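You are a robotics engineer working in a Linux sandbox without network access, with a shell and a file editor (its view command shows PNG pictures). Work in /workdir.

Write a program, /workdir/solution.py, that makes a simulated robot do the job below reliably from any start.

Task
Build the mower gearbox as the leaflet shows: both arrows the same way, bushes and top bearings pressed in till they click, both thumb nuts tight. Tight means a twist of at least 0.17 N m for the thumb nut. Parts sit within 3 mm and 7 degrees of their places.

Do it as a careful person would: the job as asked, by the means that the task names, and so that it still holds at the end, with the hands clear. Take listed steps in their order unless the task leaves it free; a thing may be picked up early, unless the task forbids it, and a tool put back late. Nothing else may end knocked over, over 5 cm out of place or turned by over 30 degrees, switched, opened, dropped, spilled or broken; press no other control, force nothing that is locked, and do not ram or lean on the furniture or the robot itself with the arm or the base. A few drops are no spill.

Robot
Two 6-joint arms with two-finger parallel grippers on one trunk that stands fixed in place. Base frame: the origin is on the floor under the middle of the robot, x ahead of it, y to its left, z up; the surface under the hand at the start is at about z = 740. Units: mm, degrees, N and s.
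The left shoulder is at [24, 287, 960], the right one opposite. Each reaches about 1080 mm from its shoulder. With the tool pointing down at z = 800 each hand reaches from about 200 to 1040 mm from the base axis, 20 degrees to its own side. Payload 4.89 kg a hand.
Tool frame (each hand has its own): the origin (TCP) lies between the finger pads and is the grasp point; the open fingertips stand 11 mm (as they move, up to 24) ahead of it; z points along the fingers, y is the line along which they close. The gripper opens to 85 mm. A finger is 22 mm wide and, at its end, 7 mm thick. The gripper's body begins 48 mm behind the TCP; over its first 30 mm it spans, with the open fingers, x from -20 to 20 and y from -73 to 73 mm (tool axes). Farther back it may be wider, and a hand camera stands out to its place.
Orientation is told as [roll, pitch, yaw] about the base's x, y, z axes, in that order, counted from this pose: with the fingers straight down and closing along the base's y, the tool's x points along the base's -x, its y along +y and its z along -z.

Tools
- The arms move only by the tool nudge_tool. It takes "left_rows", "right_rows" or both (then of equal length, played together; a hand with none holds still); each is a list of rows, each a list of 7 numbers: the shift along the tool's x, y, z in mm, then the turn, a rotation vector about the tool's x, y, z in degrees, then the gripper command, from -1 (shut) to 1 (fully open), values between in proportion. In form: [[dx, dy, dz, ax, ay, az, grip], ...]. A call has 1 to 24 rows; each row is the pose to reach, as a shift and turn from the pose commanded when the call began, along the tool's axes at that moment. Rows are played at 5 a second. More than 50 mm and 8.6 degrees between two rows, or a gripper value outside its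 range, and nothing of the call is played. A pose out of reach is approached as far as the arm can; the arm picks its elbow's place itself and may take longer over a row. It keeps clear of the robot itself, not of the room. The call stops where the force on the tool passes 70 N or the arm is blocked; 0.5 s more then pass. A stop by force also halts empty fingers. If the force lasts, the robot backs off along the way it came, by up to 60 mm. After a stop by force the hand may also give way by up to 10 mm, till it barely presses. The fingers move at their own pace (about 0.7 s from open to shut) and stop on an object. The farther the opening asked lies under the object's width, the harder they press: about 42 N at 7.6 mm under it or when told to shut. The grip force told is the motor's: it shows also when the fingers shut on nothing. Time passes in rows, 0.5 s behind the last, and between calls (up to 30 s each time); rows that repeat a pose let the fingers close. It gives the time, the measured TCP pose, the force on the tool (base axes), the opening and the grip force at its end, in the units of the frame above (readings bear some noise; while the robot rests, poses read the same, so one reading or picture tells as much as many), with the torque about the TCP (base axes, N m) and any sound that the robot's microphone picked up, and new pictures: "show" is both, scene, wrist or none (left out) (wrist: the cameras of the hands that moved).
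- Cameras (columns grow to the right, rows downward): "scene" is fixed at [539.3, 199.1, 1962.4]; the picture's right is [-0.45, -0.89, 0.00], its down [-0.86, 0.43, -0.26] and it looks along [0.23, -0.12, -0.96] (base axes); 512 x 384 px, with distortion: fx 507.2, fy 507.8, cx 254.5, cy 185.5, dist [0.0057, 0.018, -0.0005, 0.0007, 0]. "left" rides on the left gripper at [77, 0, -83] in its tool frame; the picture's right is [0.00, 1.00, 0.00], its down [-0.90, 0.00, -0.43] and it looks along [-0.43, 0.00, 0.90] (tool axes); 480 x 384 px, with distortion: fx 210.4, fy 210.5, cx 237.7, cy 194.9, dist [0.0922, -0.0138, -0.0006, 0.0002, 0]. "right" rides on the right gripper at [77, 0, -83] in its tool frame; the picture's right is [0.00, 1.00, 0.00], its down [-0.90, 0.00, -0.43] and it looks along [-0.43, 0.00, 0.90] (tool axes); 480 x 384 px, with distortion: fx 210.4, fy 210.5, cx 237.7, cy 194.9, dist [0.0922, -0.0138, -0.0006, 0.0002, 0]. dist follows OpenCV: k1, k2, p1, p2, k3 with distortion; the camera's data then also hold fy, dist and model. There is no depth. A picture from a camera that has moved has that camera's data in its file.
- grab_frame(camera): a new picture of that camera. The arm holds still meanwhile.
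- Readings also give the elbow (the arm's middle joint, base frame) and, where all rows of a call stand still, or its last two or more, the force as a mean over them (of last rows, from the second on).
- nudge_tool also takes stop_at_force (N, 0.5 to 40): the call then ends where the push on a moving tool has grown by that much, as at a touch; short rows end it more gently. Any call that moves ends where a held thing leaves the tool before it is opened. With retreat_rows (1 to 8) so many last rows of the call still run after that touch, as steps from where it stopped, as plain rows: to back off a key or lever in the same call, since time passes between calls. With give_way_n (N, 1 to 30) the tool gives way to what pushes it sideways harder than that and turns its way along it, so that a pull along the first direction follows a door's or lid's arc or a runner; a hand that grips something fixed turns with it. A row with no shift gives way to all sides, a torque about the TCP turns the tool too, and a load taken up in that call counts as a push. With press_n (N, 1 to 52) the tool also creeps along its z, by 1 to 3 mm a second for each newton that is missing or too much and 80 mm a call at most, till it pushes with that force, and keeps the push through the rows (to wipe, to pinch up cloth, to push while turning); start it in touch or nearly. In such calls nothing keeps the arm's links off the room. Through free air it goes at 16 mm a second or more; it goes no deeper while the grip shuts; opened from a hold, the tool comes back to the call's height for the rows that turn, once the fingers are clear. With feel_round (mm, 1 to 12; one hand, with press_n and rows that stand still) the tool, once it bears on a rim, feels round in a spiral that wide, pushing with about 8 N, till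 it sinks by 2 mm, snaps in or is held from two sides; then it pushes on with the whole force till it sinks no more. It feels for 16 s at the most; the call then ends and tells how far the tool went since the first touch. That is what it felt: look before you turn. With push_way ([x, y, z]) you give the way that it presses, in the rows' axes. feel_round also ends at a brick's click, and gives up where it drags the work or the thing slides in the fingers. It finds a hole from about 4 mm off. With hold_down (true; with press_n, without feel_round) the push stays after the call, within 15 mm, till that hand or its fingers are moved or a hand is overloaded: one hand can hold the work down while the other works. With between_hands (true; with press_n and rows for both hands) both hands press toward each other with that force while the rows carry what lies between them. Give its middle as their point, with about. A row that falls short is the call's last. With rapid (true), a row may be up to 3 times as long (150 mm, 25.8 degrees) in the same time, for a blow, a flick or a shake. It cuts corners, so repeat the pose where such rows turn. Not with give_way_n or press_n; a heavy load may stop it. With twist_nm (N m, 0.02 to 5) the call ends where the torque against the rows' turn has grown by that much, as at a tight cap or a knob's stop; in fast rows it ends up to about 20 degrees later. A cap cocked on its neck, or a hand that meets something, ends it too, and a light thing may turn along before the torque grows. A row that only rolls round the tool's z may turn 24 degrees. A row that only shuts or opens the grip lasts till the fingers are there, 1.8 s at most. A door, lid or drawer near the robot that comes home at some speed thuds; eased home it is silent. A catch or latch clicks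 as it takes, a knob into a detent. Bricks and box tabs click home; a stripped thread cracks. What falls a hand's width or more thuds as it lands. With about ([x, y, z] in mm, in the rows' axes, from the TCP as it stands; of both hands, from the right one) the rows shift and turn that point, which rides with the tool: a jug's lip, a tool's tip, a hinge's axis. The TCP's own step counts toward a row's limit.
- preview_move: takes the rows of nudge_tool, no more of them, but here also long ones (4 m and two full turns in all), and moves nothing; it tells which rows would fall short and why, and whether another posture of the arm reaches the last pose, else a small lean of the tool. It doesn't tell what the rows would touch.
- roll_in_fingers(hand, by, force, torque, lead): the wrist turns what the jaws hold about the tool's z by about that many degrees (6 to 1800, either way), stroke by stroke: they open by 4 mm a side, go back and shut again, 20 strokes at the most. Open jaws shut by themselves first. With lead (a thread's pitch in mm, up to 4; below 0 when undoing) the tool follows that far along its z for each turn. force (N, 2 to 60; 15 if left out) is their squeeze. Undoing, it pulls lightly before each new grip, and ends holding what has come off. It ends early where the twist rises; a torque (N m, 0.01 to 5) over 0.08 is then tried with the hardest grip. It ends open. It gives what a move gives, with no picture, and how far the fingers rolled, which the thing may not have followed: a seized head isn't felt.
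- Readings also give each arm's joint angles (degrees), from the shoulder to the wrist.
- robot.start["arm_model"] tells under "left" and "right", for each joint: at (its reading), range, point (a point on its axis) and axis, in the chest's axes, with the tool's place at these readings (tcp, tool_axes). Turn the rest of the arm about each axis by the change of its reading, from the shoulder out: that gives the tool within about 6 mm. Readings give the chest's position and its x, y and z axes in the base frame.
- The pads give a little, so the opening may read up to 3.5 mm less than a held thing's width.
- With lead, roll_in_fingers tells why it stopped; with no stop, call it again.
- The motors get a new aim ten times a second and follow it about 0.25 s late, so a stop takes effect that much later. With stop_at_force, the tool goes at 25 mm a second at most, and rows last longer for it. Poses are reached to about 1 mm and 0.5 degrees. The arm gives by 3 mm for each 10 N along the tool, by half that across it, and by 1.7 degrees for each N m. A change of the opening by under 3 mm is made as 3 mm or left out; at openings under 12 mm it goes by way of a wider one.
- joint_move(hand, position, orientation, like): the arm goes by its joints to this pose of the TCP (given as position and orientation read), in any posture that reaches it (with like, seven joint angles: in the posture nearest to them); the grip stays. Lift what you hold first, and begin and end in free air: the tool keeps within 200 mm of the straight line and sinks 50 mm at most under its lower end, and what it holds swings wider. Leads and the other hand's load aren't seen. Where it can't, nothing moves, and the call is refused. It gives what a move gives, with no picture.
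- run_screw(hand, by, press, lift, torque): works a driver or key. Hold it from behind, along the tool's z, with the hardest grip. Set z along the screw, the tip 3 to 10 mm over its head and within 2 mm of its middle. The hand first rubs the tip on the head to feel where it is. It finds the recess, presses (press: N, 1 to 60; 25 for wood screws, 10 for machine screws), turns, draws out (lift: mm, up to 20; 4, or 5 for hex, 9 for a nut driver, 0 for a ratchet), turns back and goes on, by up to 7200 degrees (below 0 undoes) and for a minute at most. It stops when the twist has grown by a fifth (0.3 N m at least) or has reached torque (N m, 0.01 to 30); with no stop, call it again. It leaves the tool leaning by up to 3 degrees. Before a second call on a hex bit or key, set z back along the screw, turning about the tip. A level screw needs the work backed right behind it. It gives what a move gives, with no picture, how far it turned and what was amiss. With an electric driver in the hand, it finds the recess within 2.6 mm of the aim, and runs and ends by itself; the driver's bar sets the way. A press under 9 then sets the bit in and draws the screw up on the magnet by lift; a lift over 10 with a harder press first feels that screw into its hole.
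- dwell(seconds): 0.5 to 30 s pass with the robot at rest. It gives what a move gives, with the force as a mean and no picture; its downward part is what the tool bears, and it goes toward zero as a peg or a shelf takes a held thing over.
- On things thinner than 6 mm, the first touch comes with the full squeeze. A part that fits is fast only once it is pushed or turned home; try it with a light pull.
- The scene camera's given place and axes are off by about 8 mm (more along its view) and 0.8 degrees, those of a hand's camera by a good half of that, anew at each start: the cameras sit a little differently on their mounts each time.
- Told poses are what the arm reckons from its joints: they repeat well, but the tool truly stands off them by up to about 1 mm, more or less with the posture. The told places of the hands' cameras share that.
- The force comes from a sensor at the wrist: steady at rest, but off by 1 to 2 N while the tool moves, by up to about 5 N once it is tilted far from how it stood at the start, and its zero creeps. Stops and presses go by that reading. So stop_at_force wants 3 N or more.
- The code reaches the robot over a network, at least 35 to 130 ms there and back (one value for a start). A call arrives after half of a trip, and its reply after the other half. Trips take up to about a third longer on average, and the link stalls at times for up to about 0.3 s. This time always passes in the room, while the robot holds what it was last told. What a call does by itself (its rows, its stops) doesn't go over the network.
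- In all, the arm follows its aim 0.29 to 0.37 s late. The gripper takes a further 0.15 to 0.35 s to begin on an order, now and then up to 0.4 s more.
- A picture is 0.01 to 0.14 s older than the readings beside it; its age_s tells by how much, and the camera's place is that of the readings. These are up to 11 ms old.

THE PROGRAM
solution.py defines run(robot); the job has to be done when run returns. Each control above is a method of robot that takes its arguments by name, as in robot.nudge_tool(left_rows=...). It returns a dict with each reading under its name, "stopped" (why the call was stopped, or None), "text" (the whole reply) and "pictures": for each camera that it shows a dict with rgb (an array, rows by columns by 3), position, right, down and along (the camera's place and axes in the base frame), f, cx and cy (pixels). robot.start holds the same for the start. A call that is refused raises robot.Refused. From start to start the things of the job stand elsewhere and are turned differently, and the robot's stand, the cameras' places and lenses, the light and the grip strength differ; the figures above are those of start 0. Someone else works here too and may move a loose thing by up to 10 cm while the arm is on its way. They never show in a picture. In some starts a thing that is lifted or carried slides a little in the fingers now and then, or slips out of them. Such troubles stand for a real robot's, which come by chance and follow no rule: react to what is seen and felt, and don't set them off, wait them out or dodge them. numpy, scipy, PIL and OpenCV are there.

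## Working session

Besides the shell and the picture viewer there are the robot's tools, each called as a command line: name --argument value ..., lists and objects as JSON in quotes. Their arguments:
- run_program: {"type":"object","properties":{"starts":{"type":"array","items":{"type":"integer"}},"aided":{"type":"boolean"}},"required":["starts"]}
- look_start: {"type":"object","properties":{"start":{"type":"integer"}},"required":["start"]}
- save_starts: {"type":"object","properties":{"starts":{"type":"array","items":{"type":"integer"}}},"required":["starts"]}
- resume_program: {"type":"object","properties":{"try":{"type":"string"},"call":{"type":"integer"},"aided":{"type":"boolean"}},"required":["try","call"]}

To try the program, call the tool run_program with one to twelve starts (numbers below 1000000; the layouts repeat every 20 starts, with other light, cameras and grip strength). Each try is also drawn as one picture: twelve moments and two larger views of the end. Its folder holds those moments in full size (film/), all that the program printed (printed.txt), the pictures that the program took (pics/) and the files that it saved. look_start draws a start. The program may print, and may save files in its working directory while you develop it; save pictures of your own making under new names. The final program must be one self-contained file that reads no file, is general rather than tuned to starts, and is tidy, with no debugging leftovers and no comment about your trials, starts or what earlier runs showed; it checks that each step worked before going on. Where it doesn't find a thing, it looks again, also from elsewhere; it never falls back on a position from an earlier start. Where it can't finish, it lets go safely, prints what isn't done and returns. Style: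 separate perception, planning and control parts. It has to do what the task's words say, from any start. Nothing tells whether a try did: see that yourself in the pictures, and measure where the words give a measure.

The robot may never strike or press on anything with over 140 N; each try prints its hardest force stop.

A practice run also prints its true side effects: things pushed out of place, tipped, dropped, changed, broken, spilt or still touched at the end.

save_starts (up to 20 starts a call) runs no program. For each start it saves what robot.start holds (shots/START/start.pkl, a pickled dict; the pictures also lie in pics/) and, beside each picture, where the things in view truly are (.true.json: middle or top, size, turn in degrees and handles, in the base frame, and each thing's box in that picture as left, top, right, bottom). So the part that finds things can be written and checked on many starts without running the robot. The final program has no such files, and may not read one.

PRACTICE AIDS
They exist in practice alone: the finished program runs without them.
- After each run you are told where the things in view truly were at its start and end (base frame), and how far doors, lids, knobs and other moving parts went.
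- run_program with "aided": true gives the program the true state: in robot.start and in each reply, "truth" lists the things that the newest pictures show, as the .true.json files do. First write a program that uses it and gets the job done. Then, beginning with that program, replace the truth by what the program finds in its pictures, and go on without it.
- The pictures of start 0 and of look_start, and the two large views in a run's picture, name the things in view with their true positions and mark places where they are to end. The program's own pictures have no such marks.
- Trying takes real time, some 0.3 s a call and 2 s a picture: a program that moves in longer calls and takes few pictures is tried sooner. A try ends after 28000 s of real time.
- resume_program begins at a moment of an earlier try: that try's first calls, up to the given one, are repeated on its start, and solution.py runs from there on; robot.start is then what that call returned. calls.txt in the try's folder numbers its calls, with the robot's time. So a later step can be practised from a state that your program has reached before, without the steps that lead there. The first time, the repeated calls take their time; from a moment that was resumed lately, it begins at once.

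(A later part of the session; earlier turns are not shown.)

```bash
cd /workdir; wc -l src/*.py dev/*.py; cat src/00_head.py src/05_kit.py
```

```text
    64 src/00_head.py
   107 src/05_kit.py
   249 src/10_view.py
   235 src/12_base.py
   257 src/14_parts.py
   147 src/16_strays.py
    73 src/20_reach.py
   240 src/22_scene.py
   253 src/24_plans.py
    99 src/30_arm.py
   220 src/32_crew.py
   138 src/38_scout.py
   291 src/40_job.py
    31 dev/ba1.py
    31 dev/ba2.py
   112 dev/c1.py
    31 dev/c2.py
    29 dev/c3.py
    28 dev/d0.py
    11 dev/d1.py
     8 dev/d2.py
    16 dev/d3.py
    16 dev/d4.py
    12 dev/d5.py
    17 dev/d6.py
    20 dev/d7.py
     9 dev/d8.py
    13 dev/d9.py
    45 dev/drop.py
    20 dev/e1.py
     5 dev/ed.py
    45 dev/f1.py
    32 dev/f2.py
    27 dev/f3.py
    17 dev/f4.py
    10 dev/f5.py
    20 dev/f6.py
     9 dev/h1.py
    99 dev/log.py
    19 dev/m1.py
    35 dev/m2.py
    67 dev/mlib.py
    72 dev/mock.py
    18 dev/p1.py
    12 dev/p2.py
    17 dev/p3.py
    14 dev/p4.py
    18 dev/p5.py
    21 dev/p6.py
    43 dev/per.py
    25 dev/reach.py
    49 dev/rec.py
    19 dev/s1.py
    10 dev/s2.py
    31 dev/slip.py
    14 dev/t1.py
    10 dev/t2.py
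    13 dev/t3.py
    39 dev/vw.py
    29 dev/x1.py
    48 dev/x2.py
    26 dev/x3.py
    51 dev/xlib.py
  3786 total
"""Builds the mower gearbox of the leaflet with two arms.

The file has five parts: the kit's measures, perception, planning, control and the job itself.
Lengths are in mm, angles in degrees and forces in N, all in the robot's base frame.
"""
import itertools
import re
from dataclasses import dataclass, field, replace
from functools import cached_property, lru_cache, partial

import cv2
import numpy as np
from scipy.ndimage import gaussian_filter1d, maximum_filter
from scipy.optimize import least_squares, linear_sum_assignment
from scipy.spatial import cKDTree
from scipy.spatial.transform import Rotation

UP = np.array([0.0, 0.0, 1.0])
TOOL_DOWN = np.diag([-1.0, 1.0, -1.0])


def wrap(angle):
    return (angle + 180.0) % 360.0 - 180.0


def attitude(yaw, tilt=0.0):
    """The axes of a thing that is turned by yaw and whose top leans backwards by tilt."""
    (c, s, _), (ct, st, _) = heading(yaw), heading(tilt)
    return np.array([[c * ct, -s, -c * st], [s * ct, c, -s * st], [st, 0, ct]])


def heading(yaw):
    return np.array([np.cos(np.radians(yaw)), np.sin(np.radians(yaw)), 0.0])


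def apart(a, b):
    """The level distance between two points."""
    return float(np.hypot(a[0] - b[0], a[1] - b[1]))


@dataclass(frozen=True)
class Pose:
    """A tool pose whose fingers close along a level line.

    At yaw 0 the camera is on the robot's side. A tilt below 0 lifts the camera.
    """
    position: np.ndarray
    yaw: float = 0.0
    tilt: float = 0.0

    @cached_property
    def axes(self):
        return attitude(self.yaw, self.tilt) @ TOOL_DOWN

    def moved(self, shift):
        return replace(self, position=self.position + shift)

    def raised(self, height):
        return self.moved(height * UP)

    def at_height(self, z):
        return self.raised(z - self.position[2])


# ----------------------------------------------------------------------------------------------
# The kit. The base's and the cover's own frames lie under their middle hole, x along the arrow.
# ----------------------------------------------------------------------------------------------

BENCH_Z, BENCH_FRONT = 740.0, 595.0
HOLES = (43.125, 0.0, -43.125)
STUDS = (86.25, -98.25)
BODY_MIDDLE = -6.0
FLANGE_TOP, DECK_TOP, STUD_TOP = 7.0, 18.0, 87.0
COVER_SHOULDER, COVER_TOP = 44.0, 56.0
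BASE_HALF, COVER_HALF, RACK_HALF = (122.0, 50.0), (106.0, 40.0), (62.0, 25.0)
RACK_FLOOR, RACK_TOP, RACK_HOLES = 6.0, 28.0, (40.0, 0.0, -40.0)


@dataclass(frozen=True, eq=False)
class Shape:
    """A thing that the fingers can take. Heights count from its foot as it stands upright."""
    name: str
    tiers: tuple          # its cross-section, from below: bottom, top, radius
    grip_height: float    # where the fingertips end when they hold it by its top tier

    @property
    def height(self):
        return self.tiers[-1][1]

    @property
    def radius(self):
        return max(radius for _, _, radius in self.tiers)

    def depth(self, tilt):
        """How far its middle lies over its lowest point when it is so tilted."""
        cos, sin, _ = heading(tilt)
        return max(radius * abs(sin) + (self.height / 2 - z) * cos for bottom, top, radius in self.tiers for z in (bottom, top))

    def top(self, tilt):
        return self.depth(tilt) + self.depth(tilt + 180)


@dataclass(frozen=True, eq=False)
class Kind(Shape):
    """A kind of round part."""
    count: int
    metal: str
    face: tuple           # the inner and outer radius of its top face
    bore: tuple           # the bore's radius, and how far under the top it begins
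    rests: tuple          # the tilts at which it can lie still
    rims: tuple           # circular edges seen from above: height, radius
    lower_rims: tuple = ()
    cores: tuple = ()     # what is solid of its toothed or grooved tiers: bottom, top, radius

    @property
    def walls(self):
        """The tiers that are smooth cylinders."""
        return tuple(tier for tier in self.tiers if not any(tier[0] <= core[0] < tier[1] for core in self.cores))

    @property
    def alike_both_ways(self):
        return len(self.tiers) == 1


BASE = Shape('base', ((0, FLANGE_TOP, 50), (FLANGE_TOP, DECK_TOP, 40)), FLANGE_TOP + 2.5)
COVER = Shape('cover', ((0, COVER_SHOULDER, 40), (COVER_SHOULDER, COVER_TOP, 21)), COVER_SHOULDER + 2)
BUSH = Kind('bush', ((0, 10, 7.5), (10, 18, 11)), 10.5, 3, 'bronze', (6.7, 10.6), (5.4, 1.2), (0, 70, 90, 180),
            ((17.5, 11), (10, 11), (0.5, 7.5)))
DOWEL = Kind('dowel', ((0, 22, 6),), 13, 2, 'steel', (3.9, 5.4), (3.9, 0), (0, 90), ((21.1, 5.9), (0.7, 5.9)))
SPACER = Kind('spacer', ((0, 12, 9),), 4, 1, 'steel', (5.0, 9.0), (5.2, 0.5), (0, 90), ((12, 8.95), (0.8, 8.95)))
LARGE_GEAR = Kind('large gear', ((0, 9.7, 30), (9.7, 23, 11.1)), 13, 1, 'steel', (5.8, 10.2), (5.3, 0.5), (0, 90, 145, 180),
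                  ((22.2, 11.2), (9.7, 24.5)), ((0, 24.5),), ((0, 9.7, 24.5),))
DOUBLE_GEAR = Kind('double gear', ((0, 12, 17), (12, 21.6, 30), (21.6, 32, 11.1)), 23.5, 1, 'brass', (5.5, 10.1), (5.35, 0.5),
                   (0, 43, 90, 151, 180), ((31.2, 11.2), (21.6, 24.6)), ((12, 24.6), (0, 11)), ((12, 21.6, 24.6), (0, 12, 11)))
SMALL_GEAR = Kind('small gear', ((0, 10, 17), (10, 20, 11.1)), 11.5, 1, 'steel', (5.5, 10.5), (5.4, 0.4), (0, 90, 120, 180),
                  ((19.3, 11.1),), ((0, 11),), ((0, 10, 11),))
NUT = Kind('thumb nut', ((0, 14, 11.9),), 4, 2, 'brass', (5.3, 11.1), (4.4, 1.0), (0, 90), ((13.2, 11.9), (0.7, 11.9)))
BEARING = Kind('top bearing', ((0, 8, 9), (8, 16, 12.4)), 8.5, 3, 'steel', (5.6, 9.1), (5.5, 0), (0, 66, 90, 180),
               ((16, 9.3), (14.5, 12.5), (8, 12.5), (0.5, 9)))
PULLEY = Kind('pulley', ((0, 14, 25), (14, 23, 11)), 15.5, 1, 'steel', (5.2, 11.0), (5.2, 0), (0, 90, 147, 180),
              ((23, 11), (14, 11), (14, 25), (2, 25)), (), ((12.5, 14, 25), (0, 2, 25), (2, 12.5, 19)))
SHORT_SHAFT = Kind('short shaft', ((0, 74, 5),), 56, 2, 'steel', (3.3, 4.9), (), (0, 58, 68, 90), ((74, 3.9), (1.1, 5)))
LONG_SHAFT = Kind('long shaft', ((0, 94, 5),), 76, 1, 'steel', (3.3, 4.9), (), (0, 58, 72, 90), ((94, 3.9), (1.1, 5)))
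SHAFTS = (LONG_SHAFT, SHORT_SHAFT)
RINGS = (BUSH, DOWEL, SPACER, LARGE_GEAR, DOUBLE_GEAR, SMALL_GEAR, NUT, BEARING, PULLEY)


@dataclass(frozen=True, eq=False)
class Seat:
    """Where a part belongs, along the base. Heights are those of its foot over the bench."""
    kind: Shape
    along: float
    height: float
    entries: tuple        # where it meets a hole or a pin on its way down
    teeth: float = 0.0    # where its teeth meet those of its neighbour
    snaps: bool = False


BUSH_SEATS = [Seat(BUSH, along, 8, (DECK_TOP,), snaps=True) for along in HOLES]
DOWEL_SEATS = [Seat(DOWEL, along, 7, (STUD_TOP, DECK_TOP)) for along in STUDS]
SHAFT_SEATS = [Seat(kind, along, 7, (26,)) for kind, along in zip((LONG_SHAFT, SHORT_SHAFT, SHORT_SHAFT), HOLES)]
GEAR_SEATS = [Seat(SPACER, HOLES[0], 26, (101,)), Seat(LARGE_GEAR, HOLES[2], 26, (81,)),
              Seat(DOUBLE_GEAR, HOLES[1], 26, (81,), teeth=35.7), Seat(SMALL_GEAR, HOLES[0], 38, (101,), teeth=47.7)]
COVER_SEAT = Seat(COVER, BODY_MIDDLE, DECK_TOP, (101, STUD_TOP, 29))
NUT_SEATS = [Seat(NUT, along, 74, (STUD_TOP,)) for along in STUDS]
BEARING_SEATS = [Seat(BEARING, along, 66, (top, 74), snaps=True) for along, top in zip(HOLES, (101, 81, 81))]
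PULLEY_SEAT = Seat(PULLEY, HOLES[0], 82, (101,))
SEATS = BUSH_SEATS + DOWEL_SEATS + SHAFT_SEATS + GEAR_SEATS + NUT_SEATS + BEARING_SEATS + [PULLEY_SEAT]
THREAD_START, THREAD_PITCH = 81.4, 1.25
```

```bash
cd /workdir; cat src/20_reach.py src/22_scene.py
```

```text
# ----------------------------------------------------------------------------------------------
# Planning: reach and room
# ----------------------------------------------------------------------------------------------

EYE_IN_TOOL = np.array([77.0, 0.0, -83.0])
FULL_OPENING, PAD_HALF, PAD_LENGTH = 85.0, 11.0, 34.0
WRIST_RADIUS = 55.0


class Reach:
    """What one arm reaches in its working posture, from the lengths of its links."""

    def __init__(self, model, chest):
        point, axis = np.array(model['point']) + chest, np.array(model['axis'])
        self.shoulder = point[0]
        self.upper = np.linalg.norm(np.cross(point[3] - point[1], axis[1]))
        self.fore = np.linalg.norm(np.cross(point[4] - point[3], axis[1]))
        self.offset = (point[6] - point[0]) @ axis[1]
        self.link = abs((point[6] - point[5]) @ axis[5])
        self.hand = abs((np.array(model['tcp']) + chest - point[5]) @ axis[6])

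    def azimuth(self, point):
        """The heading of the arm when its last joint is over a point."""
        out = point - self.shoulder
        return np.degrees(np.arctan2(out[1], out[0]) - np.arcsin(np.clip(self.offset / np.hypot(out[0], out[1]), -1, 1)))

    def wrist(self, pose):
        """The places of the wrist's three joints, from the hand to the forearm's end."""
        last = pose.position - self.hand * pose.axes[:, 2]
        across = heading(self.azimuth(last) + 90)
        link = np.cross(pose.axes[:, 2], across)
        middle = last - self.link * link / np.linalg.norm(link)
        return np.array([last, middle, middle - self.offset * across])

    def solve(self, pose):
        """The elbow's bend and the wrist's roll."""
        last, middle, first = self.wrist(pose)
        span, link = first - self.shoulder, last - middle
        bend = (span @ span - self.upper ** 2 - self.fore ** 2) / (2 * self.upper * self.fore)
        return np.degrees([np.arccos(np.clip(bend, -1, 1)), np.arctan2(-pose.axes[:, 1] @ link, -pose.axes[:, 0] @ link)])

    def holds(self, pose, bend=20.0):
        elbow, roll = self.solve(pose)
        return bend <= elbow <= 135 and abs(roll) <= 168

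    def unwound(self, pose):
        """The same pose, with its yaw counted as the wrist has to roll."""
        azimuth = self.azimuth(pose.position - self.hand * pose.axes[:, 2])
        return replace(pose, yaw=azimuth + wrap(pose.yaw - azimuth))

    def nearest(self, pose, bend=16.0):
        """The pose, drawn towards the shoulder till the arm reaches it."""
        inward = (self.shoulder - pose.position) * [1, 1, 0]
        step = 3 * inward / np.linalg.norm(inward)
        for _ in range(150):
            if self.solve(pose)[0] >= bend:
                break
            pose = pose.moved(step)
        return pose


def eye_at(place, yaw, tilt):
    """The tool pose that brings the camera to a place."""
    turned = Pose(np.array(place, float), yaw, tilt)
    return turned.moved(-turned.axes @ EYE_IN_TOOL)


def sighting(target, distance, yaw, tilt, slant=20.0):
    """The tool pose whose camera sees a target from so far, along a ray that slants so much from the fingers."""
    ray = Pose(target, yaw, tilt).axes @ [-np.sin(np.radians(slant)), 0, np.cos(np.radians(slant))]
    return eye_at(target - distance * ray, yaw, tilt)


def line(start, goal, step, turn=8.0):
    """Evenly spaced poses from just after start up to goal."""
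    shift, swing, lean = goal.position - start.position, goal.yaw - start.yaw, goal.tilt - start.tilt
    count = int(np.ceil(max(np.linalg.norm(shift) / step, np.hypot(swing, lean) / turn, 1e-6)))
    return [Pose(start.position + shift * t, start.yaw + swing * t, start.tilt + lean * t) for t in np.arange(1, count + 1) / count]


def prism(half, corner, top, bottom=0.0):
    """Points on the top and the walls of an upright block with rounded corners."""
    half = np.array(half, float)
    grid = np.stack(np.meshgrid(*(np.linspace(-h, h, int(h / 3) + 2) for h in half), indexing='ij'), -1)
    core = np.clip(grid, corner - half, half - corner)
    grid = core + (grid - core) * corner / np.maximum(np.linalg.norm(grid - core, axis=-1, keepdims=True), corner)
    rim = np.concatenate([grid[0], grid[-1], grid[1:-1, 0], grid[1:-1, -1]])
    layers = [np.insert(grid.reshape(-1, 2), 2, top, 1)] + [np.insert(rim, 2, z, 1) for z in np.arange(top - 7, bottom, -7)]
    return np.concatenate(layers)


def column(radius, top, bottom=0.0):
    return prism((radius, radius), radius, top, bottom)


def part_points(part):
    kind = part.kind
    if part.tilt % 180 == 0 or kind in RINGS:
        points = np.concatenate([column(radius, top, bottom) for bottom, top, radius in kind.tiers])
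    else:
        points = np.arange(0, kind.height + 1, 4)[:, None, None] * UP + column(kind.radius, 0)
    return points.reshape(-1, 3) @ part.axes.T + part.origin


BODY = BODY_MIDDLE * heading(0)
STUD_POINTS = np.concatenate([column(4, STUD_TOP) + along * heading(0) for along in STUDS])
BASE_POINTS = np.r_[prism(BASE_HALF, 12, FLANGE_TOP) + BODY, prism(COVER_HALF, 25, DECK_TOP, FLANGE_TOP) + BODY, STUD_POINTS]
COVER_POINTS = np.r_[prism(COVER_HALF, 25, COVER_SHOULDER), prism((106, 21), 14, COVER_TOP, COVER_SHOULDER)] + BODY
RACK_POINTS = prism(RACK_HALF, 1, RACK_TOP)


@dataclass
class Scene:
    """What is known of the bench: where things stand and how far the gearbox is built."""
    base: Frame = None
    cover: Frame = None           # as long as it is loose
    rack: Frame = None
    leaflet: tuple = None
    loose: list = field(default_factory=list)
    filled: list = field(default_factory=list)
    covered: bool = False
    doubted: list = field(default_factory=list)    # BASE, COVER and parts, where they have to be found again
    felt: list = field(default_factory=list)       # places where the hand has met something unseen
    disproved: list = field(default_factory=list)  # parts that the fingers did not find as they had been seen

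    def gearbox_outline(self, eye):
        return gearbox_outline(eye, self.filled, self.covered)

    def in_seat(self, seat):
        return Part(seat.kind, self.base.point(seat.along, 0, seat.height))

    def parts(self, *left_out):
        return [part for part in self.loose if part not in left_out] + [self.in_seat(seat) for seat in self.filled]

    def leaflet_points(self):
        right, left = self.leaflet
        along = (left - right) / apart(left, right)
        edge = right + np.arange(-20, apart(left, right) + 20, 10)[:, None] * along
        return np.concatenate([edge + z * (UP + 0.42 * np.cross(along, UP)) for z in np.arange(0, 270, 12)])

    def obstacles(self, *left_out):
        """Points on everything that the hand must not hit."""
        points = [np.zeros((0, 3))] + [part_points(part) for part in self.parts(*left_out)]
        points += [column(2, place[2] - BENCH_Z) + np.r_[place[:2], BENCH_Z] for place in self.felt]
        if self.leaflet:
            points.append(self.leaflet_points())
        if self.rack:
            points.append(self.rack.world(RACK_POINTS))
        if self.base and BASE not in left_out:
            points.append(self.base.world(np.r_[BASE_POINTS, COVER_POINTS + DECK_TOP * UP] if self.covered else BASE_POINTS))
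        if self.cover and COVER not in left_out:
            points.append(self.cover.world(COVER_POINTS))
        return np.concatenate(points)

    def ground(self, part):
        """Where this part can have got to."""
        points = replace(self, loose=[], leaflet=None, felt=[], filled=[seat for seat in self.filled if seat.kind not in SHAFTS]).obstacles()
        perches = [Part(part.kind, self.base.point(seat.along, 0, height)) for seat in SEATS if seat.kind is part.kind and seat not in self.filled
                   for height in np.arange(seat.height, seat.height + 13, 2.0)]
        if self.rack and part.kind in SHAFTS:
            perches += [Part(part.kind, self.rack.point(x, 0, RACK_FLOOR)) for x in RACK_HOLES]
        return Ground(self.base, points, perches, self.parts(part), self.disproved)

    def move_rack(self, rack):
        for part in self.loose:
            if part.kind in SHAFTS and not part.tilt and min(apart(part.foot, self.rack.point(x)) for x in RACK_HOLES) < 8:
                part.foot = rack.world(self.rack.local(part.foot))
        self.rack = rack

    def missing(self, kinds=RINGS):
        """One entry for each part that is neither built in nor known to be on the bench."""
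        return [kind for kind in kinds for _ in range(kind.count - sum(thing.kind is kind for thing in self.loose + self.filled))]

    def news(self, places):
        """Those of the places seen where no part is known to stand."""
        bodies = [(frame, half) for frame, half in ((self.base, BASE_HALF), (self.cover, COVER_HALF)) if frame]
        return [place for place in places if all(beside(place[0].part.foot, *body) > 3 for body in bodies)
                and all(apart(place[0].part.foot, part.foot) > 10 for part in self.loose)]

    def add_missing(self, places):
        self.loose += [sighting.part for sighting in identify(self.news(places), self.missing())]

    def note_moved(self, places):
        """Takes in parts that a picture shows in a new place and no longer in their old one."""
        unseen = [part for part in self.loose if all(apart(place[0].part.foot, part.foot) > 10 for place in places)]
        for best, *_ in self.news(places):
            near = [part for part in unseen if part.kind is best.part.kind and not part.tilt and apart(part.foot, best.part.foot) < 115]
            if near and best.agreement > 0.6:
                part = min(near, key=lambda part: apart(part.foot, best.part.foot))
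                unseen.remove(part)
                part.foot = best.part.foot

    def disprove(self, part):
        self.doubted.append(part)
        self.disproved.append(replace(part))

    def lose(self, kind, place, yaw=0.0):
        """Notes that a thing has left the hand or its seat there, so that it is looked for."""
        place = np.r_[place[:2], BENCH_Z]
        if kind is COVER:
            self.cover = Frame(place - BODY_MIDDLE * heading(yaw), yaw)
            self.doubted.append(COVER)
        else:
            self.loose.append(Part(kind, place))
            self.doubted.append(self.loose[-1])


@dataclass(frozen=True)
class Hold:
    """How a thing sits in the hand."""
    kind: Shape
    width: float
    middle: np.ndarray    # the thing's middle in the tool's frame
    tilt: float           # the tool's tilt where the thing is taken or set down
    lean: float = 0.0     # the thing's own tilt there
    slack: float = 4.5    # how much narrower it may turn out to be

    @property
    def opening(self):
        return min(self.width + 16, FULL_OPENING)

    @property
    def tips(self):
        """How high the fingertips' lowest corner is over the thing's foot."""
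        cos, sin, _ = heading(self.tilt)
        x, _, z = self.middle
        return self.kind.depth(self.lean) + x * sin - PAD_HALF * abs(sin) - (fingertip_lead(self.width) - z) * cos

    @property
    def hover(self):
        """The rise that brings the fingertips well over the thing."""
        return self.kind.top(self.lean) - self.tips + 13

    @property
    def box(self):
        half = np.array([COVER_HALF[0] if self.kind is COVER else self.kind.radius, self.kind.radius, self.kind.height / 2])
        return np.array([np.c_[-half, half]])

    def pose(self, foot, yaw):
        turned = Pose(foot + self.kind.depth(self.lean) * UP, yaw, self.tilt)
        return turned.moved(-turned.axes @ self.middle)

    def turned(self, angle):
        return replace(self, tilt=self.tilt - angle, lean=self.lean - angle)


def upright_hold(kind, tilt, height=None):
    """The hold on a standing thing. A leaning finger is set so that its lowest corner ends at the height."""
    aside = np.clip(tilt / 4, -5, 5)
    tips = (height or kind.grip_height) + (PAD_HALF - abs(aside)) * abs(heading(tilt)[1])
    middle = np.array([aside, 0, fingertip_lead(2 * kind.tiers[-1][2])]) + Pose(UP, 0.0, tilt).axes[2] * (kind.height / 2 - tips)
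    return Hold(kind, 2 * kind.tiers[-1][2], middle, tilt)


def turning_hold(kind, tilt, lean, turn):
    """The hold across a fallen part's widest tier that grips most of it, even if the part lies a little off.

    The fingertips stay clear of the floor; a part that is only laid on its side may then drop by a few mm.
    Gives None if there is no such hold.
    """
    bottom, top, radius = max(kind.tiers, key=lambda tier: tier[2])
    lead = fingertip_lead(2 * radius)
    middles = level_grid(30, 0.5)[:, [0, 2, 1]] + (lead - 10) * UP
    holds = Hold(kind, 2 * radius, middles.T, tilt, lean)
    before, after = holds.tips, holds.turned(turn).tips
    clear = (before > 0.7) & (after > (-0.5 if lean == turn else -6))
    middles, before, after = middles[clear], before[clear], after[clear]
    to_tool, gripped = Pose(UP, 0.0, tilt).axes, []
    line = (np.linspace(bottom + 0.5, top - 0.5, 40) - kind.height / 2)[:, None] * attitude(0.0, lean)[:, 2]
    for off in (-1.2, 1.2):
        x, _, z = (middles + ((line + off * heading(0)) @ to_tool)[:, None]).T
        gripped.append((top - bottom - 1) * ((np.abs(x) < PAD_HALF) & (z < lead) & (z > lead - PAD_LENGTH)).mean(1))
    gripped = np.min(gripped, 0)
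    scores = np.minimum(gripped, 12) + 0.2 * (np.minimum(before, 4) + np.minimum(after, 3)) - 0.03 * np.linalg.norm(middles - (lead - 8) * UP, axis=1)
    scores[gripped < 3.5] = -np.inf
    return replace(holds, middle=middles[scores.argmax()]) if np.isfinite(scores).any() else None


def gap_to_boxes(points, boxes):
    out = np.maximum(np.maximum(boxes[:, :, 0] - points[:, None], points[:, None] - boxes[:, :, 1]), 0)
    return np.sqrt((out * out).sum(2).min(initial=1e6))


def room(reach, poses, opening, obstacles, hold=None, least=-1.0, floor=BENCH_Z):
    """How near the wrist, the hand and its load come to the obstacles and the floor. The count ends once that is under least."""
    hand, gap = np.array([box for each in np.atleast_1d(opening) for box in hand_boxes(each)]), 40.0
    for pose in poses:
        solids = [(hand, pose.position, pose.axes)]
        if hold:
            solids.append((hold.box, pose.position + pose.axes @ hold.middle, attitude(pose.yaw, pose.tilt - hold.tilt + hold.lean)))
        for boxes, place, axes in solids:
            lowest = place[2] + (boxes * axes[2][:, None]).min(2).sum(1).min()
            near = obstacles[obstacles[:, 2] > lowest - gap]
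            near = near[np.abs(near[:, :2] - place[:2]).max(1) < 200]
            gap = min(gap, lowest - floor, gap_to_boxes((near - place) @ axes, boxes))
        joints = reach.wrist(pose)
        joints = np.r_[joints, (joints[1:] + joints[:-1]) / 2]
        near = obstacles[obstacles[:, 2] > joints[:, 2].min() - WRIST_RADIUS - gap]
        gap = min(gap, np.linalg.norm(near[:, None] - joints, axis=2).min(initial=1e3) - WRIST_RADIUS, joints[:, 2].min() - WRIST_RADIUS - BENCH_Z)
        if gap < least:
            break
    return gap


def room_to_descend(reach, hold, foot, yaw, obstacles):
    """The room for the open hand on its way straight down to a thing; below 0 if the arm does not reach it so."""
    pose = hold.pose(foot, yaw)
    if not (reach.holds(pose) and reach.holds(pose.raised(max(hold.hover, 34)))):
        return -1.0
    higher = obstacles[obstacles[:, 2] > foot[2] + hold.tips - 0.8]
    return room(reach, [pose.raised(rise) for rise in (0, 12, 25, 40, 60)], hold.opening, higher, least=3, floor=0)
```

```bash
cd /workdir; cat src/24_plans.py
```

```text
# ----------------------------------------------------------------------------------------------
# Planning: routes, looks, grasps and places
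# ----------------------------------------------------------------------------------------------

TILTS = (0, -10, -19, -28, -36, -44)
STEEPEST_MOUNT = 20
LEAST_TILT, MOST_TILT = -52, 38


def plan_route(reach, start, goal, openings, obstacles, hold=None):
    """The lowest clear way up, across and down. Gives the three legs as lists of poses."""
    goal, routes = reach.unwound(goal), []
    for height in max(start.position[2], goal.position[2]) + np.arange(0, 240, 12):
        corners = [start, start.at_height(height), goal.at_height(height), goal]
        steps = (30, 45, 30) if hold else (40, 65, 35)
        legs = [[reach.nearest(pose) for pose in line(a, b, step, 19)] for a, b, step in zip(corners, corners[1:], steps)]
        poses = [start] + sum(legs, [])
        aside = [pose for a, b in zip(poses, poses[1:]) for pose in line(a, b, 12, 7)
                 if all(apart(pose.position, end.position) + abs(pose.yaw - end.yaw) + abs(pose.tilt - end.tilt) > 3 for end in (start, goal))]
        routes.append((room(reach, aside, openings, obstacles, hold, 6), legs))
        if routes[-1][0] >= 14:
            break
    gap, legs = max(routes, key=lambda route: route[0])
    return legs if gap >= 6 else None


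def plan_look(reach, target, yaw, tilt, distances, opening, obstacles, hold=None, slants=(-6, 0, 9, 18), free_sight=False):
    """A pose so turned whose camera sees the target as squarely and nearly as may be. Gives its cost and the pose."""
    options = sorted((abs(slant + tilt) + 0.2 * (distance - distances[0]), distance, slant) for distance in distances for slant in slants)
    higher = obstacles[obstacles[:, 2] > target[2] + 8] - target
    higher = higher[np.hypot(higher[:, 0], higher[:, 1]) > 14]
    for cost, distance, slant in options:
        pose = sighting(target, distance, yaw, tilt, slant)
        if reach.holds(pose) and room(reach, [pose], opening, obstacles, hold) >= 14:
            way = (pose.position + pose.axes @ EYE_IN_TOOL - target) / distance
            if not free_sight or np.linalg.norm(np.cross(higher, way), axis=1).min(initial=99) > 12:
                return cost, pose
    return None


def plan_overviews(arms, target, obstacles, close=False):
    """Arms and poses for pictures round a point, the best one first and the others from other sides."""
    distances, slants = ((150, 175, 200), (25, 34)) if close else ((220, 260), (18, 30))
    options = []
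    for arm, turn, tilt in itertools.product(arms, np.arange(-160, 161, 20), (0, -15, -30, -44)):
        look = plan_look(arm.reach, target, arm.reach.azimuth(target) + turn, tilt, distances, FULL_OPENING, obstacles, slants=slants, free_sight=close)
        if look:
            eye = look[1].position + look[1].axes @ EYE_IN_TOOL
            distance = np.linalg.norm(eye - target)
            options.append((0.3 * abs(tilt) + 0.2 * distance + 25 * arm.parked, arm, look[1], (eye - target) / distance))
    chosen = []
    while options and len(chosen) < 3:
        def cost(option):
            return option[0] - 120 * min([0.65] + [np.linalg.norm(option[3] - other[3]) for other in chosen])

        chosen.append(options.pop(int(np.argmin([cost(option) for option in options]))))
    return [(arm, pose) for _, arm, pose, _ in sorted(chosen, key=lambda option: (option[1].parked, option[1].reach.unwound(option[2]).yaw))]


@dataclass
class Grasp:
    """A way to take a thing: with which arm, how, and from where to look at it first."""
    cost: float
    arm: object
    hold: Hold
    yaw: float
    look: Pose = None
    along: float = BODY_MIDDLE    # where the base or the cover is taken
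    turn: float = 0.0             # how far a fallen part is then turned towards upright


def cheapest(grasps):
    return min(filter(None, grasps), key=lambda grasp: grasp.cost, default=None)


def effort(arm, yaw, gap):
    return 4 * max(14 - gap, 0) + 0.04 * abs(yaw - arm.pose.yaw) + 10 * arm.parked


def plan_grasp(arms, part, holds, obstacles, usable=lambda arm, hold: True):
    """The best grasp of a standing part, with the first of the holds that its place allows."""
    top = part.foot + part.kind.height * UP
    for hold in holds:
        grasps = []
        for arm in arms:
            yaws = arm.reach.azimuth(part.foot) + np.arange(-165, 166, 15)
            gaps = [(yaw, gap) for yaw in yaws if (gap := room_to_descend(arm.reach, hold, part.foot, yaw, obstacles)) >= 4]
            for yaw, gap in gaps if gaps and usable(arm, hold) else []:
                look = (plan_look(arm.reach, top, yaw, hold.tilt, (135, 160, 190), hold.opening, obstacles, free_sight=True)
                        or plan_look(arm.reach, top, yaw, hold.tilt, (220,), hold.opening, obstacles))
                if look:
                    grasps.append(Grasp(abs(hold.tilt) + look[0] + effort(arm, yaw, gap), arm, hold, yaw, look[1]))
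        if grasps:
            return cheapest(grasps)
    return None


def plan_turn(arms, part, obstacles):
    """A grasp of a fallen part with which it can be turned towards upright, or at least be carried to a better place."""
    kind = part.kind
    ways = [(part.yaw, part.tilt), (part.yaw + 180, -part.tilt)]
    if kind.alike_both_ways:
        ways += [(part.yaw + 180, 180 - part.tilt), (part.yaw, part.tilt - 180)]
    if part.tilt == 180:
        ways = list(itertools.product(np.arange(0, 360, 20), (180, -180)))
    holds = lru_cache(partial(turning_hold, kind))

    def grasps(turning):
        for yaw, lean in ways:
            turn = float(np.clip(lean, -90, 90)) * turning
            for tilt in np.unique(np.linspace(LEAST_TILT + max(turn, 0), MOST_TILT + min(turn, 0), 7).round()):
                hold = holds(tilt, lean, turn)
                for arm in arms if hold else []:
                    gap = room_to_descend(arm.reach, hold, part.foot, yaw, obstacles)
                    cost = 0.5 * (abs(tilt) + abs(tilt - turn) + abs(lean - turn)) + effort(arm, yaw, gap)
                    yield Grasp(cost, arm, hold, yaw, turn=turn) if gap >= 3 else None

    return cheapest(grasps(True)) or cheapest(grasps(False)) or plan_rough_grasp(arms, part, obstacles)


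def plan_rough_grasp(arms, part, obstacles):
    """A grasp of a fallen part that is not square to its axis: the fingers push it straight as they shut."""
    kind, grasps = part.kind, []
    for askew, tilt in itertools.product(np.arange(15, 360, 15), TILTS):
        cos, sin, _ = np.abs(heading(askew))
        width = 2 * kind.radius * (cos if kind in RINGS else 1 / max(cos, 0.1)) + min(kind.height, 30) * sin
        if width < 72 and (kind in RINGS or sin < 0.6):
            lying = Hold(kind, width, np.array([np.clip(tilt / 3, -9, 9), 0, 0]), tilt, part.tilt, width - 8)
            hold = replace(lying, middle=lying.middle + Pose(UP, 0.0, tilt).axes[2] * (lying.tips - 1.8))
            for arm in arms:
                gap = room_to_descend(arm.reach, hold, part.foot, part.yaw + askew, obstacles)
                grasps += [Grasp(abs(tilt) + 60 * sin + effort(arm, part.yaw + askew, gap), arm, hold, part.yaw + askew)] * bool(gap >= 3)
    return cheapest(grasps)


def plan_mount(reach, scene, seat, hold):
    """The tool's yaw for putting a part into its seat, and the pose from which to measure the gearbox first."""
    base, options = scene.base, []
    obstacles, foot = scene.obstacles(), base.point(seat.along, 0, seat.height)
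    on_axis = np.linalg.norm((obstacles - foot)[:, :2], axis=1) < 5.5
    thinned = np.where(on_axis[:, None], obstacles * UP + foot * [1, 1, 0], obstacles) - 3 * UP
    target = base.point(0.6 * seat.along, 0, DECK_TOP + scene.covered * COVER_TOP)
    for turn in np.arange(0, 360, 15):
        yaw, askew = base.yaw + turn, abs((turn + 90) % 180 - 90)
        swings = (0, -16, 16) if seat.teeth else (0,)
        if all(reach.holds(hold.pose(foot + rise * UP, yaw + swing)) for swing in swings for rise in (0, seat.entries[0] - seat.height + 10)):
            gap = room_to_descend(reach, hold, foot, yaw, thinned)
            look = gap >= 4 and plan_look(reach, target, yaw, hold.tilt, (185, 210, 235, 260, 290), hold.width, obstacles, hold, (0, 8, 16))
            if look:
                options.append((0.3 * askew + look[0] + 4 * max(12 - gap, 0), yaw, look[1]))
    return min(options, key=lambda option: option[0])[1:] if options else None


def plan_press(arms, scene, seat):
    """The first of the arms that can press on a part upright, its yaw, and a pose from which to measure the gearbox."""
    base, obstacles = scene.base, scene.obstacles()
    over = base.point(seat.along, 0, seat.height + seat.kind.height + 60)
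    for arm in arms:
        poses = [arm.reach.unwound(Pose(over, base.yaw + turn)) for turn in (0, 180)]
        for pose in sorted(poses, key=lambda pose: abs(pose.yaw - arm.pose.yaw)):
            if arm.reach.holds(pose, 18):
                target = base.point(0.6 * seat.along, 0, DECK_TOP + scene.covered * COVER_TOP)
                look = plan_look(arm.reach, target, pose.yaw, 0, (185, 210, 240, 270), 32, obstacles, slants=(0, 8, 16, 24))
                if look:
                    return arm, pose.yaw, look[1]
    return None


def plan_set_down(arm, scene, takers, banned=None):
    """A free spot for the part in the hand, where one of the takers reaches it well. Gives the spot and the tool's yaw."""
    obstacles, hold = scene.obstacles(), arm.hold
    spots = np.array([(x, y, BENCH_Z) for x in np.arange(BENCH_FRONT + 50, 900, 12) for y in np.arange(-570, 571, 12)])
    gaps = cKDTree(obstacles[:, :2]).query(spots[:, :2])[0] - hold.kind.radius
    tall = cKDTree(obstacles[obstacles[:, 2] > BENCH_Z + 40, :2]).query(spots[:, :2])[0]
    allowed = ~banned(spots, hold.kind.radius) if banned else True
    may_fall = hold.lean != 0 or hold.kind in SHAFTS
    for spacing in (60, 45, 26) if may_fall else (26,):
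        free = allowed & (gaps > spacing) & (tall > spacing + 45) & (spots[:, 0] > BENCH_FRONT + 2 * spacing - 10)
        for spot in sorted(spots[free], key=partial(apart, arm.position)):
            if any(taker.reach.solve(Pose(spot + 120 * UP))[0] >= 32 + 20 * may_fall for taker in takers):
                for yaw in sorted(arm.reach.azimuth(spot) + np.arange(-160, 161, 20), key=lambda yaw: abs(yaw - arm.pose.yaw)):
                    if room_to_descend(arm.reach, hold, spot, yaw, obstacles) >= 7:
                        return spot, yaw
    return None


def swept_gap(points, frame, half, shift):
    """How near a sliding body comes to each point."""
    return np.min([beside(points - t * shift, frame, half) for t in np.linspace(0, 1, 2 + int(np.linalg.norm(shift) / 12))], 0)


def plan_slides(frame, half, suits, fixed, movable):
    """Shifts that bring the base or the cover to a place that suits, the easiest first, each with the parts in its way."""
    fixed = fixed[beside(fixed, frame, half) < 330]
    fixed = fixed[np.unique(np.round(fixed[:, :2] / 5), axis=0, return_index=True)[1]]
    feet, radii = np.array([part.foot for part in movable]).reshape(-1, 3), np.array([part.kind.radius for part in movable])
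    fixed_gap, loose_gap = np.minimum(beside(fixed, frame, half) - 2, 12), np.minimum(beside(feet, frame, half) - radii - 1, 12)
    slides = []
    for shift in level_grid(260, 10):
        moved = frame.moved(shift)
        front = min(moved.point(BODY_MIDDLE + x, y)[0] for x in (-half[0], half[0]) for y in (-half[1], half[1]))
        if front > BENCH_FRONT + 10 and (beside(fixed, moved, half) > 22).all() and suits(moved):
            if (swept_gap(fixed, frame, half, shift) >= fixed_gap).all():
                blocking = (swept_gap(feet, frame, half, shift) - radii < loose_gap) | (beside(feet, moved, half) - radii < 16)
                slides.append((100 * blocking.sum() + np.linalg.norm(shift), shift, list(itertools.compress(movable, blocking))))
    return [slide[1:] for slide in sorted(slides, key=lambda slide: slide[0])]


def builders(arms, base, bend):
    """The arms that reach both studs with the tool upright."""
    poses = [Pose(base.point(along, 0, STUD_TOP + 45)) for along in STUDS]
    return [arm for arm in arms if all(arm.reach.solve(pose)[0] >= bend for pose in poses)]


def plan_body_grasp(arms, body, frame, alongs, steepest, obstacles, usable):
    """The best grasp across the base or the cover, at one of these places along it."""
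    top = frame.point(BODY_MIDDLE, 0, body.height)
    for tilt in (tilt for tilt in (0, -8, 8, -16, 16, -24, -32, -40) if abs(tilt) <= steepest):
        hold, grasps = upright_hold(body, tilt), []
        for arm, along, yaw in itertools.product(arms, alongs, (frame.yaw, frame.yaw + 180)):
            gap = room_to_descend(arm.reach, hold, frame.point(along), yaw, obstacles)
            if gap >= 5 and usable(arm, hold, frame.point(along), yaw):
                look = plan_look(arm.reach, top, yaw, tilt, (200, 230, 260), hold.opening, obstacles, slants=(-4, 4, 12, 20))
                grasps.append(Grasp((look[0] if look else 40) + 0.3 * abs(along - BODY_MIDDLE) + 3 * max(12 - gap, 0), arm, hold, yaw, look and look[1], along))
        for grasp in sorted(grasps, key=lambda grasp: grasp.cost):
            looks = [grasp.look] if grasp.look else [pose for _, pose in plan_overviews([grasp.arm], top, obstacles)]
            if looks:
                return replace(grasp, look=looks[0])
    return None


def survey_poses(arm, shift):
    """Three rows of poses from which a hand's camera sees its half of the bench."""
    ys = np.array((590, 410, 230, 50) if arm.outward > 0 else (-560, -390, -220, -60)) + shift[1]

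    def facing_out(x, y, z, tilt):
        return eye_at([x + shift[0], y, z], arm.reach.azimuth(np.array([x - 40.0, y, 900])) + 160 * arm.outward, tilt)

    poses = [eye_at([685 + shift[0], y, 990], 0, -10) for y in ys]
    poses += [facing_out(810, y, 990, -12) for y in ys[::-1]] + [facing_out(930, y, 1015, -28) for y in ys]
    return [arm.reach.nearest(pose, 20) for pose in poses]


def calibration_poses(arm, target):
    """Poses that show the base from all round, so that the camera's mount can be told from the base's place."""
    poses = []
    for roll, side in ((155, -1), (155, 1), (80, 1), (80, -1), (0, -1), (0, 1), (-80, 1), (-80, -1), (-155, -1), (-155, 1)):
        yaw = arm.reach.azimuth(target) + arm.outward * roll
        pose = sighting(target, 230, yaw, -20 if abs(roll) > 100 else 0, 22).moved(70 * side * heading(yaw + 90))
        poses.append(arm.reach.nearest(pose.at_height(max(pose.position[2], 884)), 22))
    return poses
```

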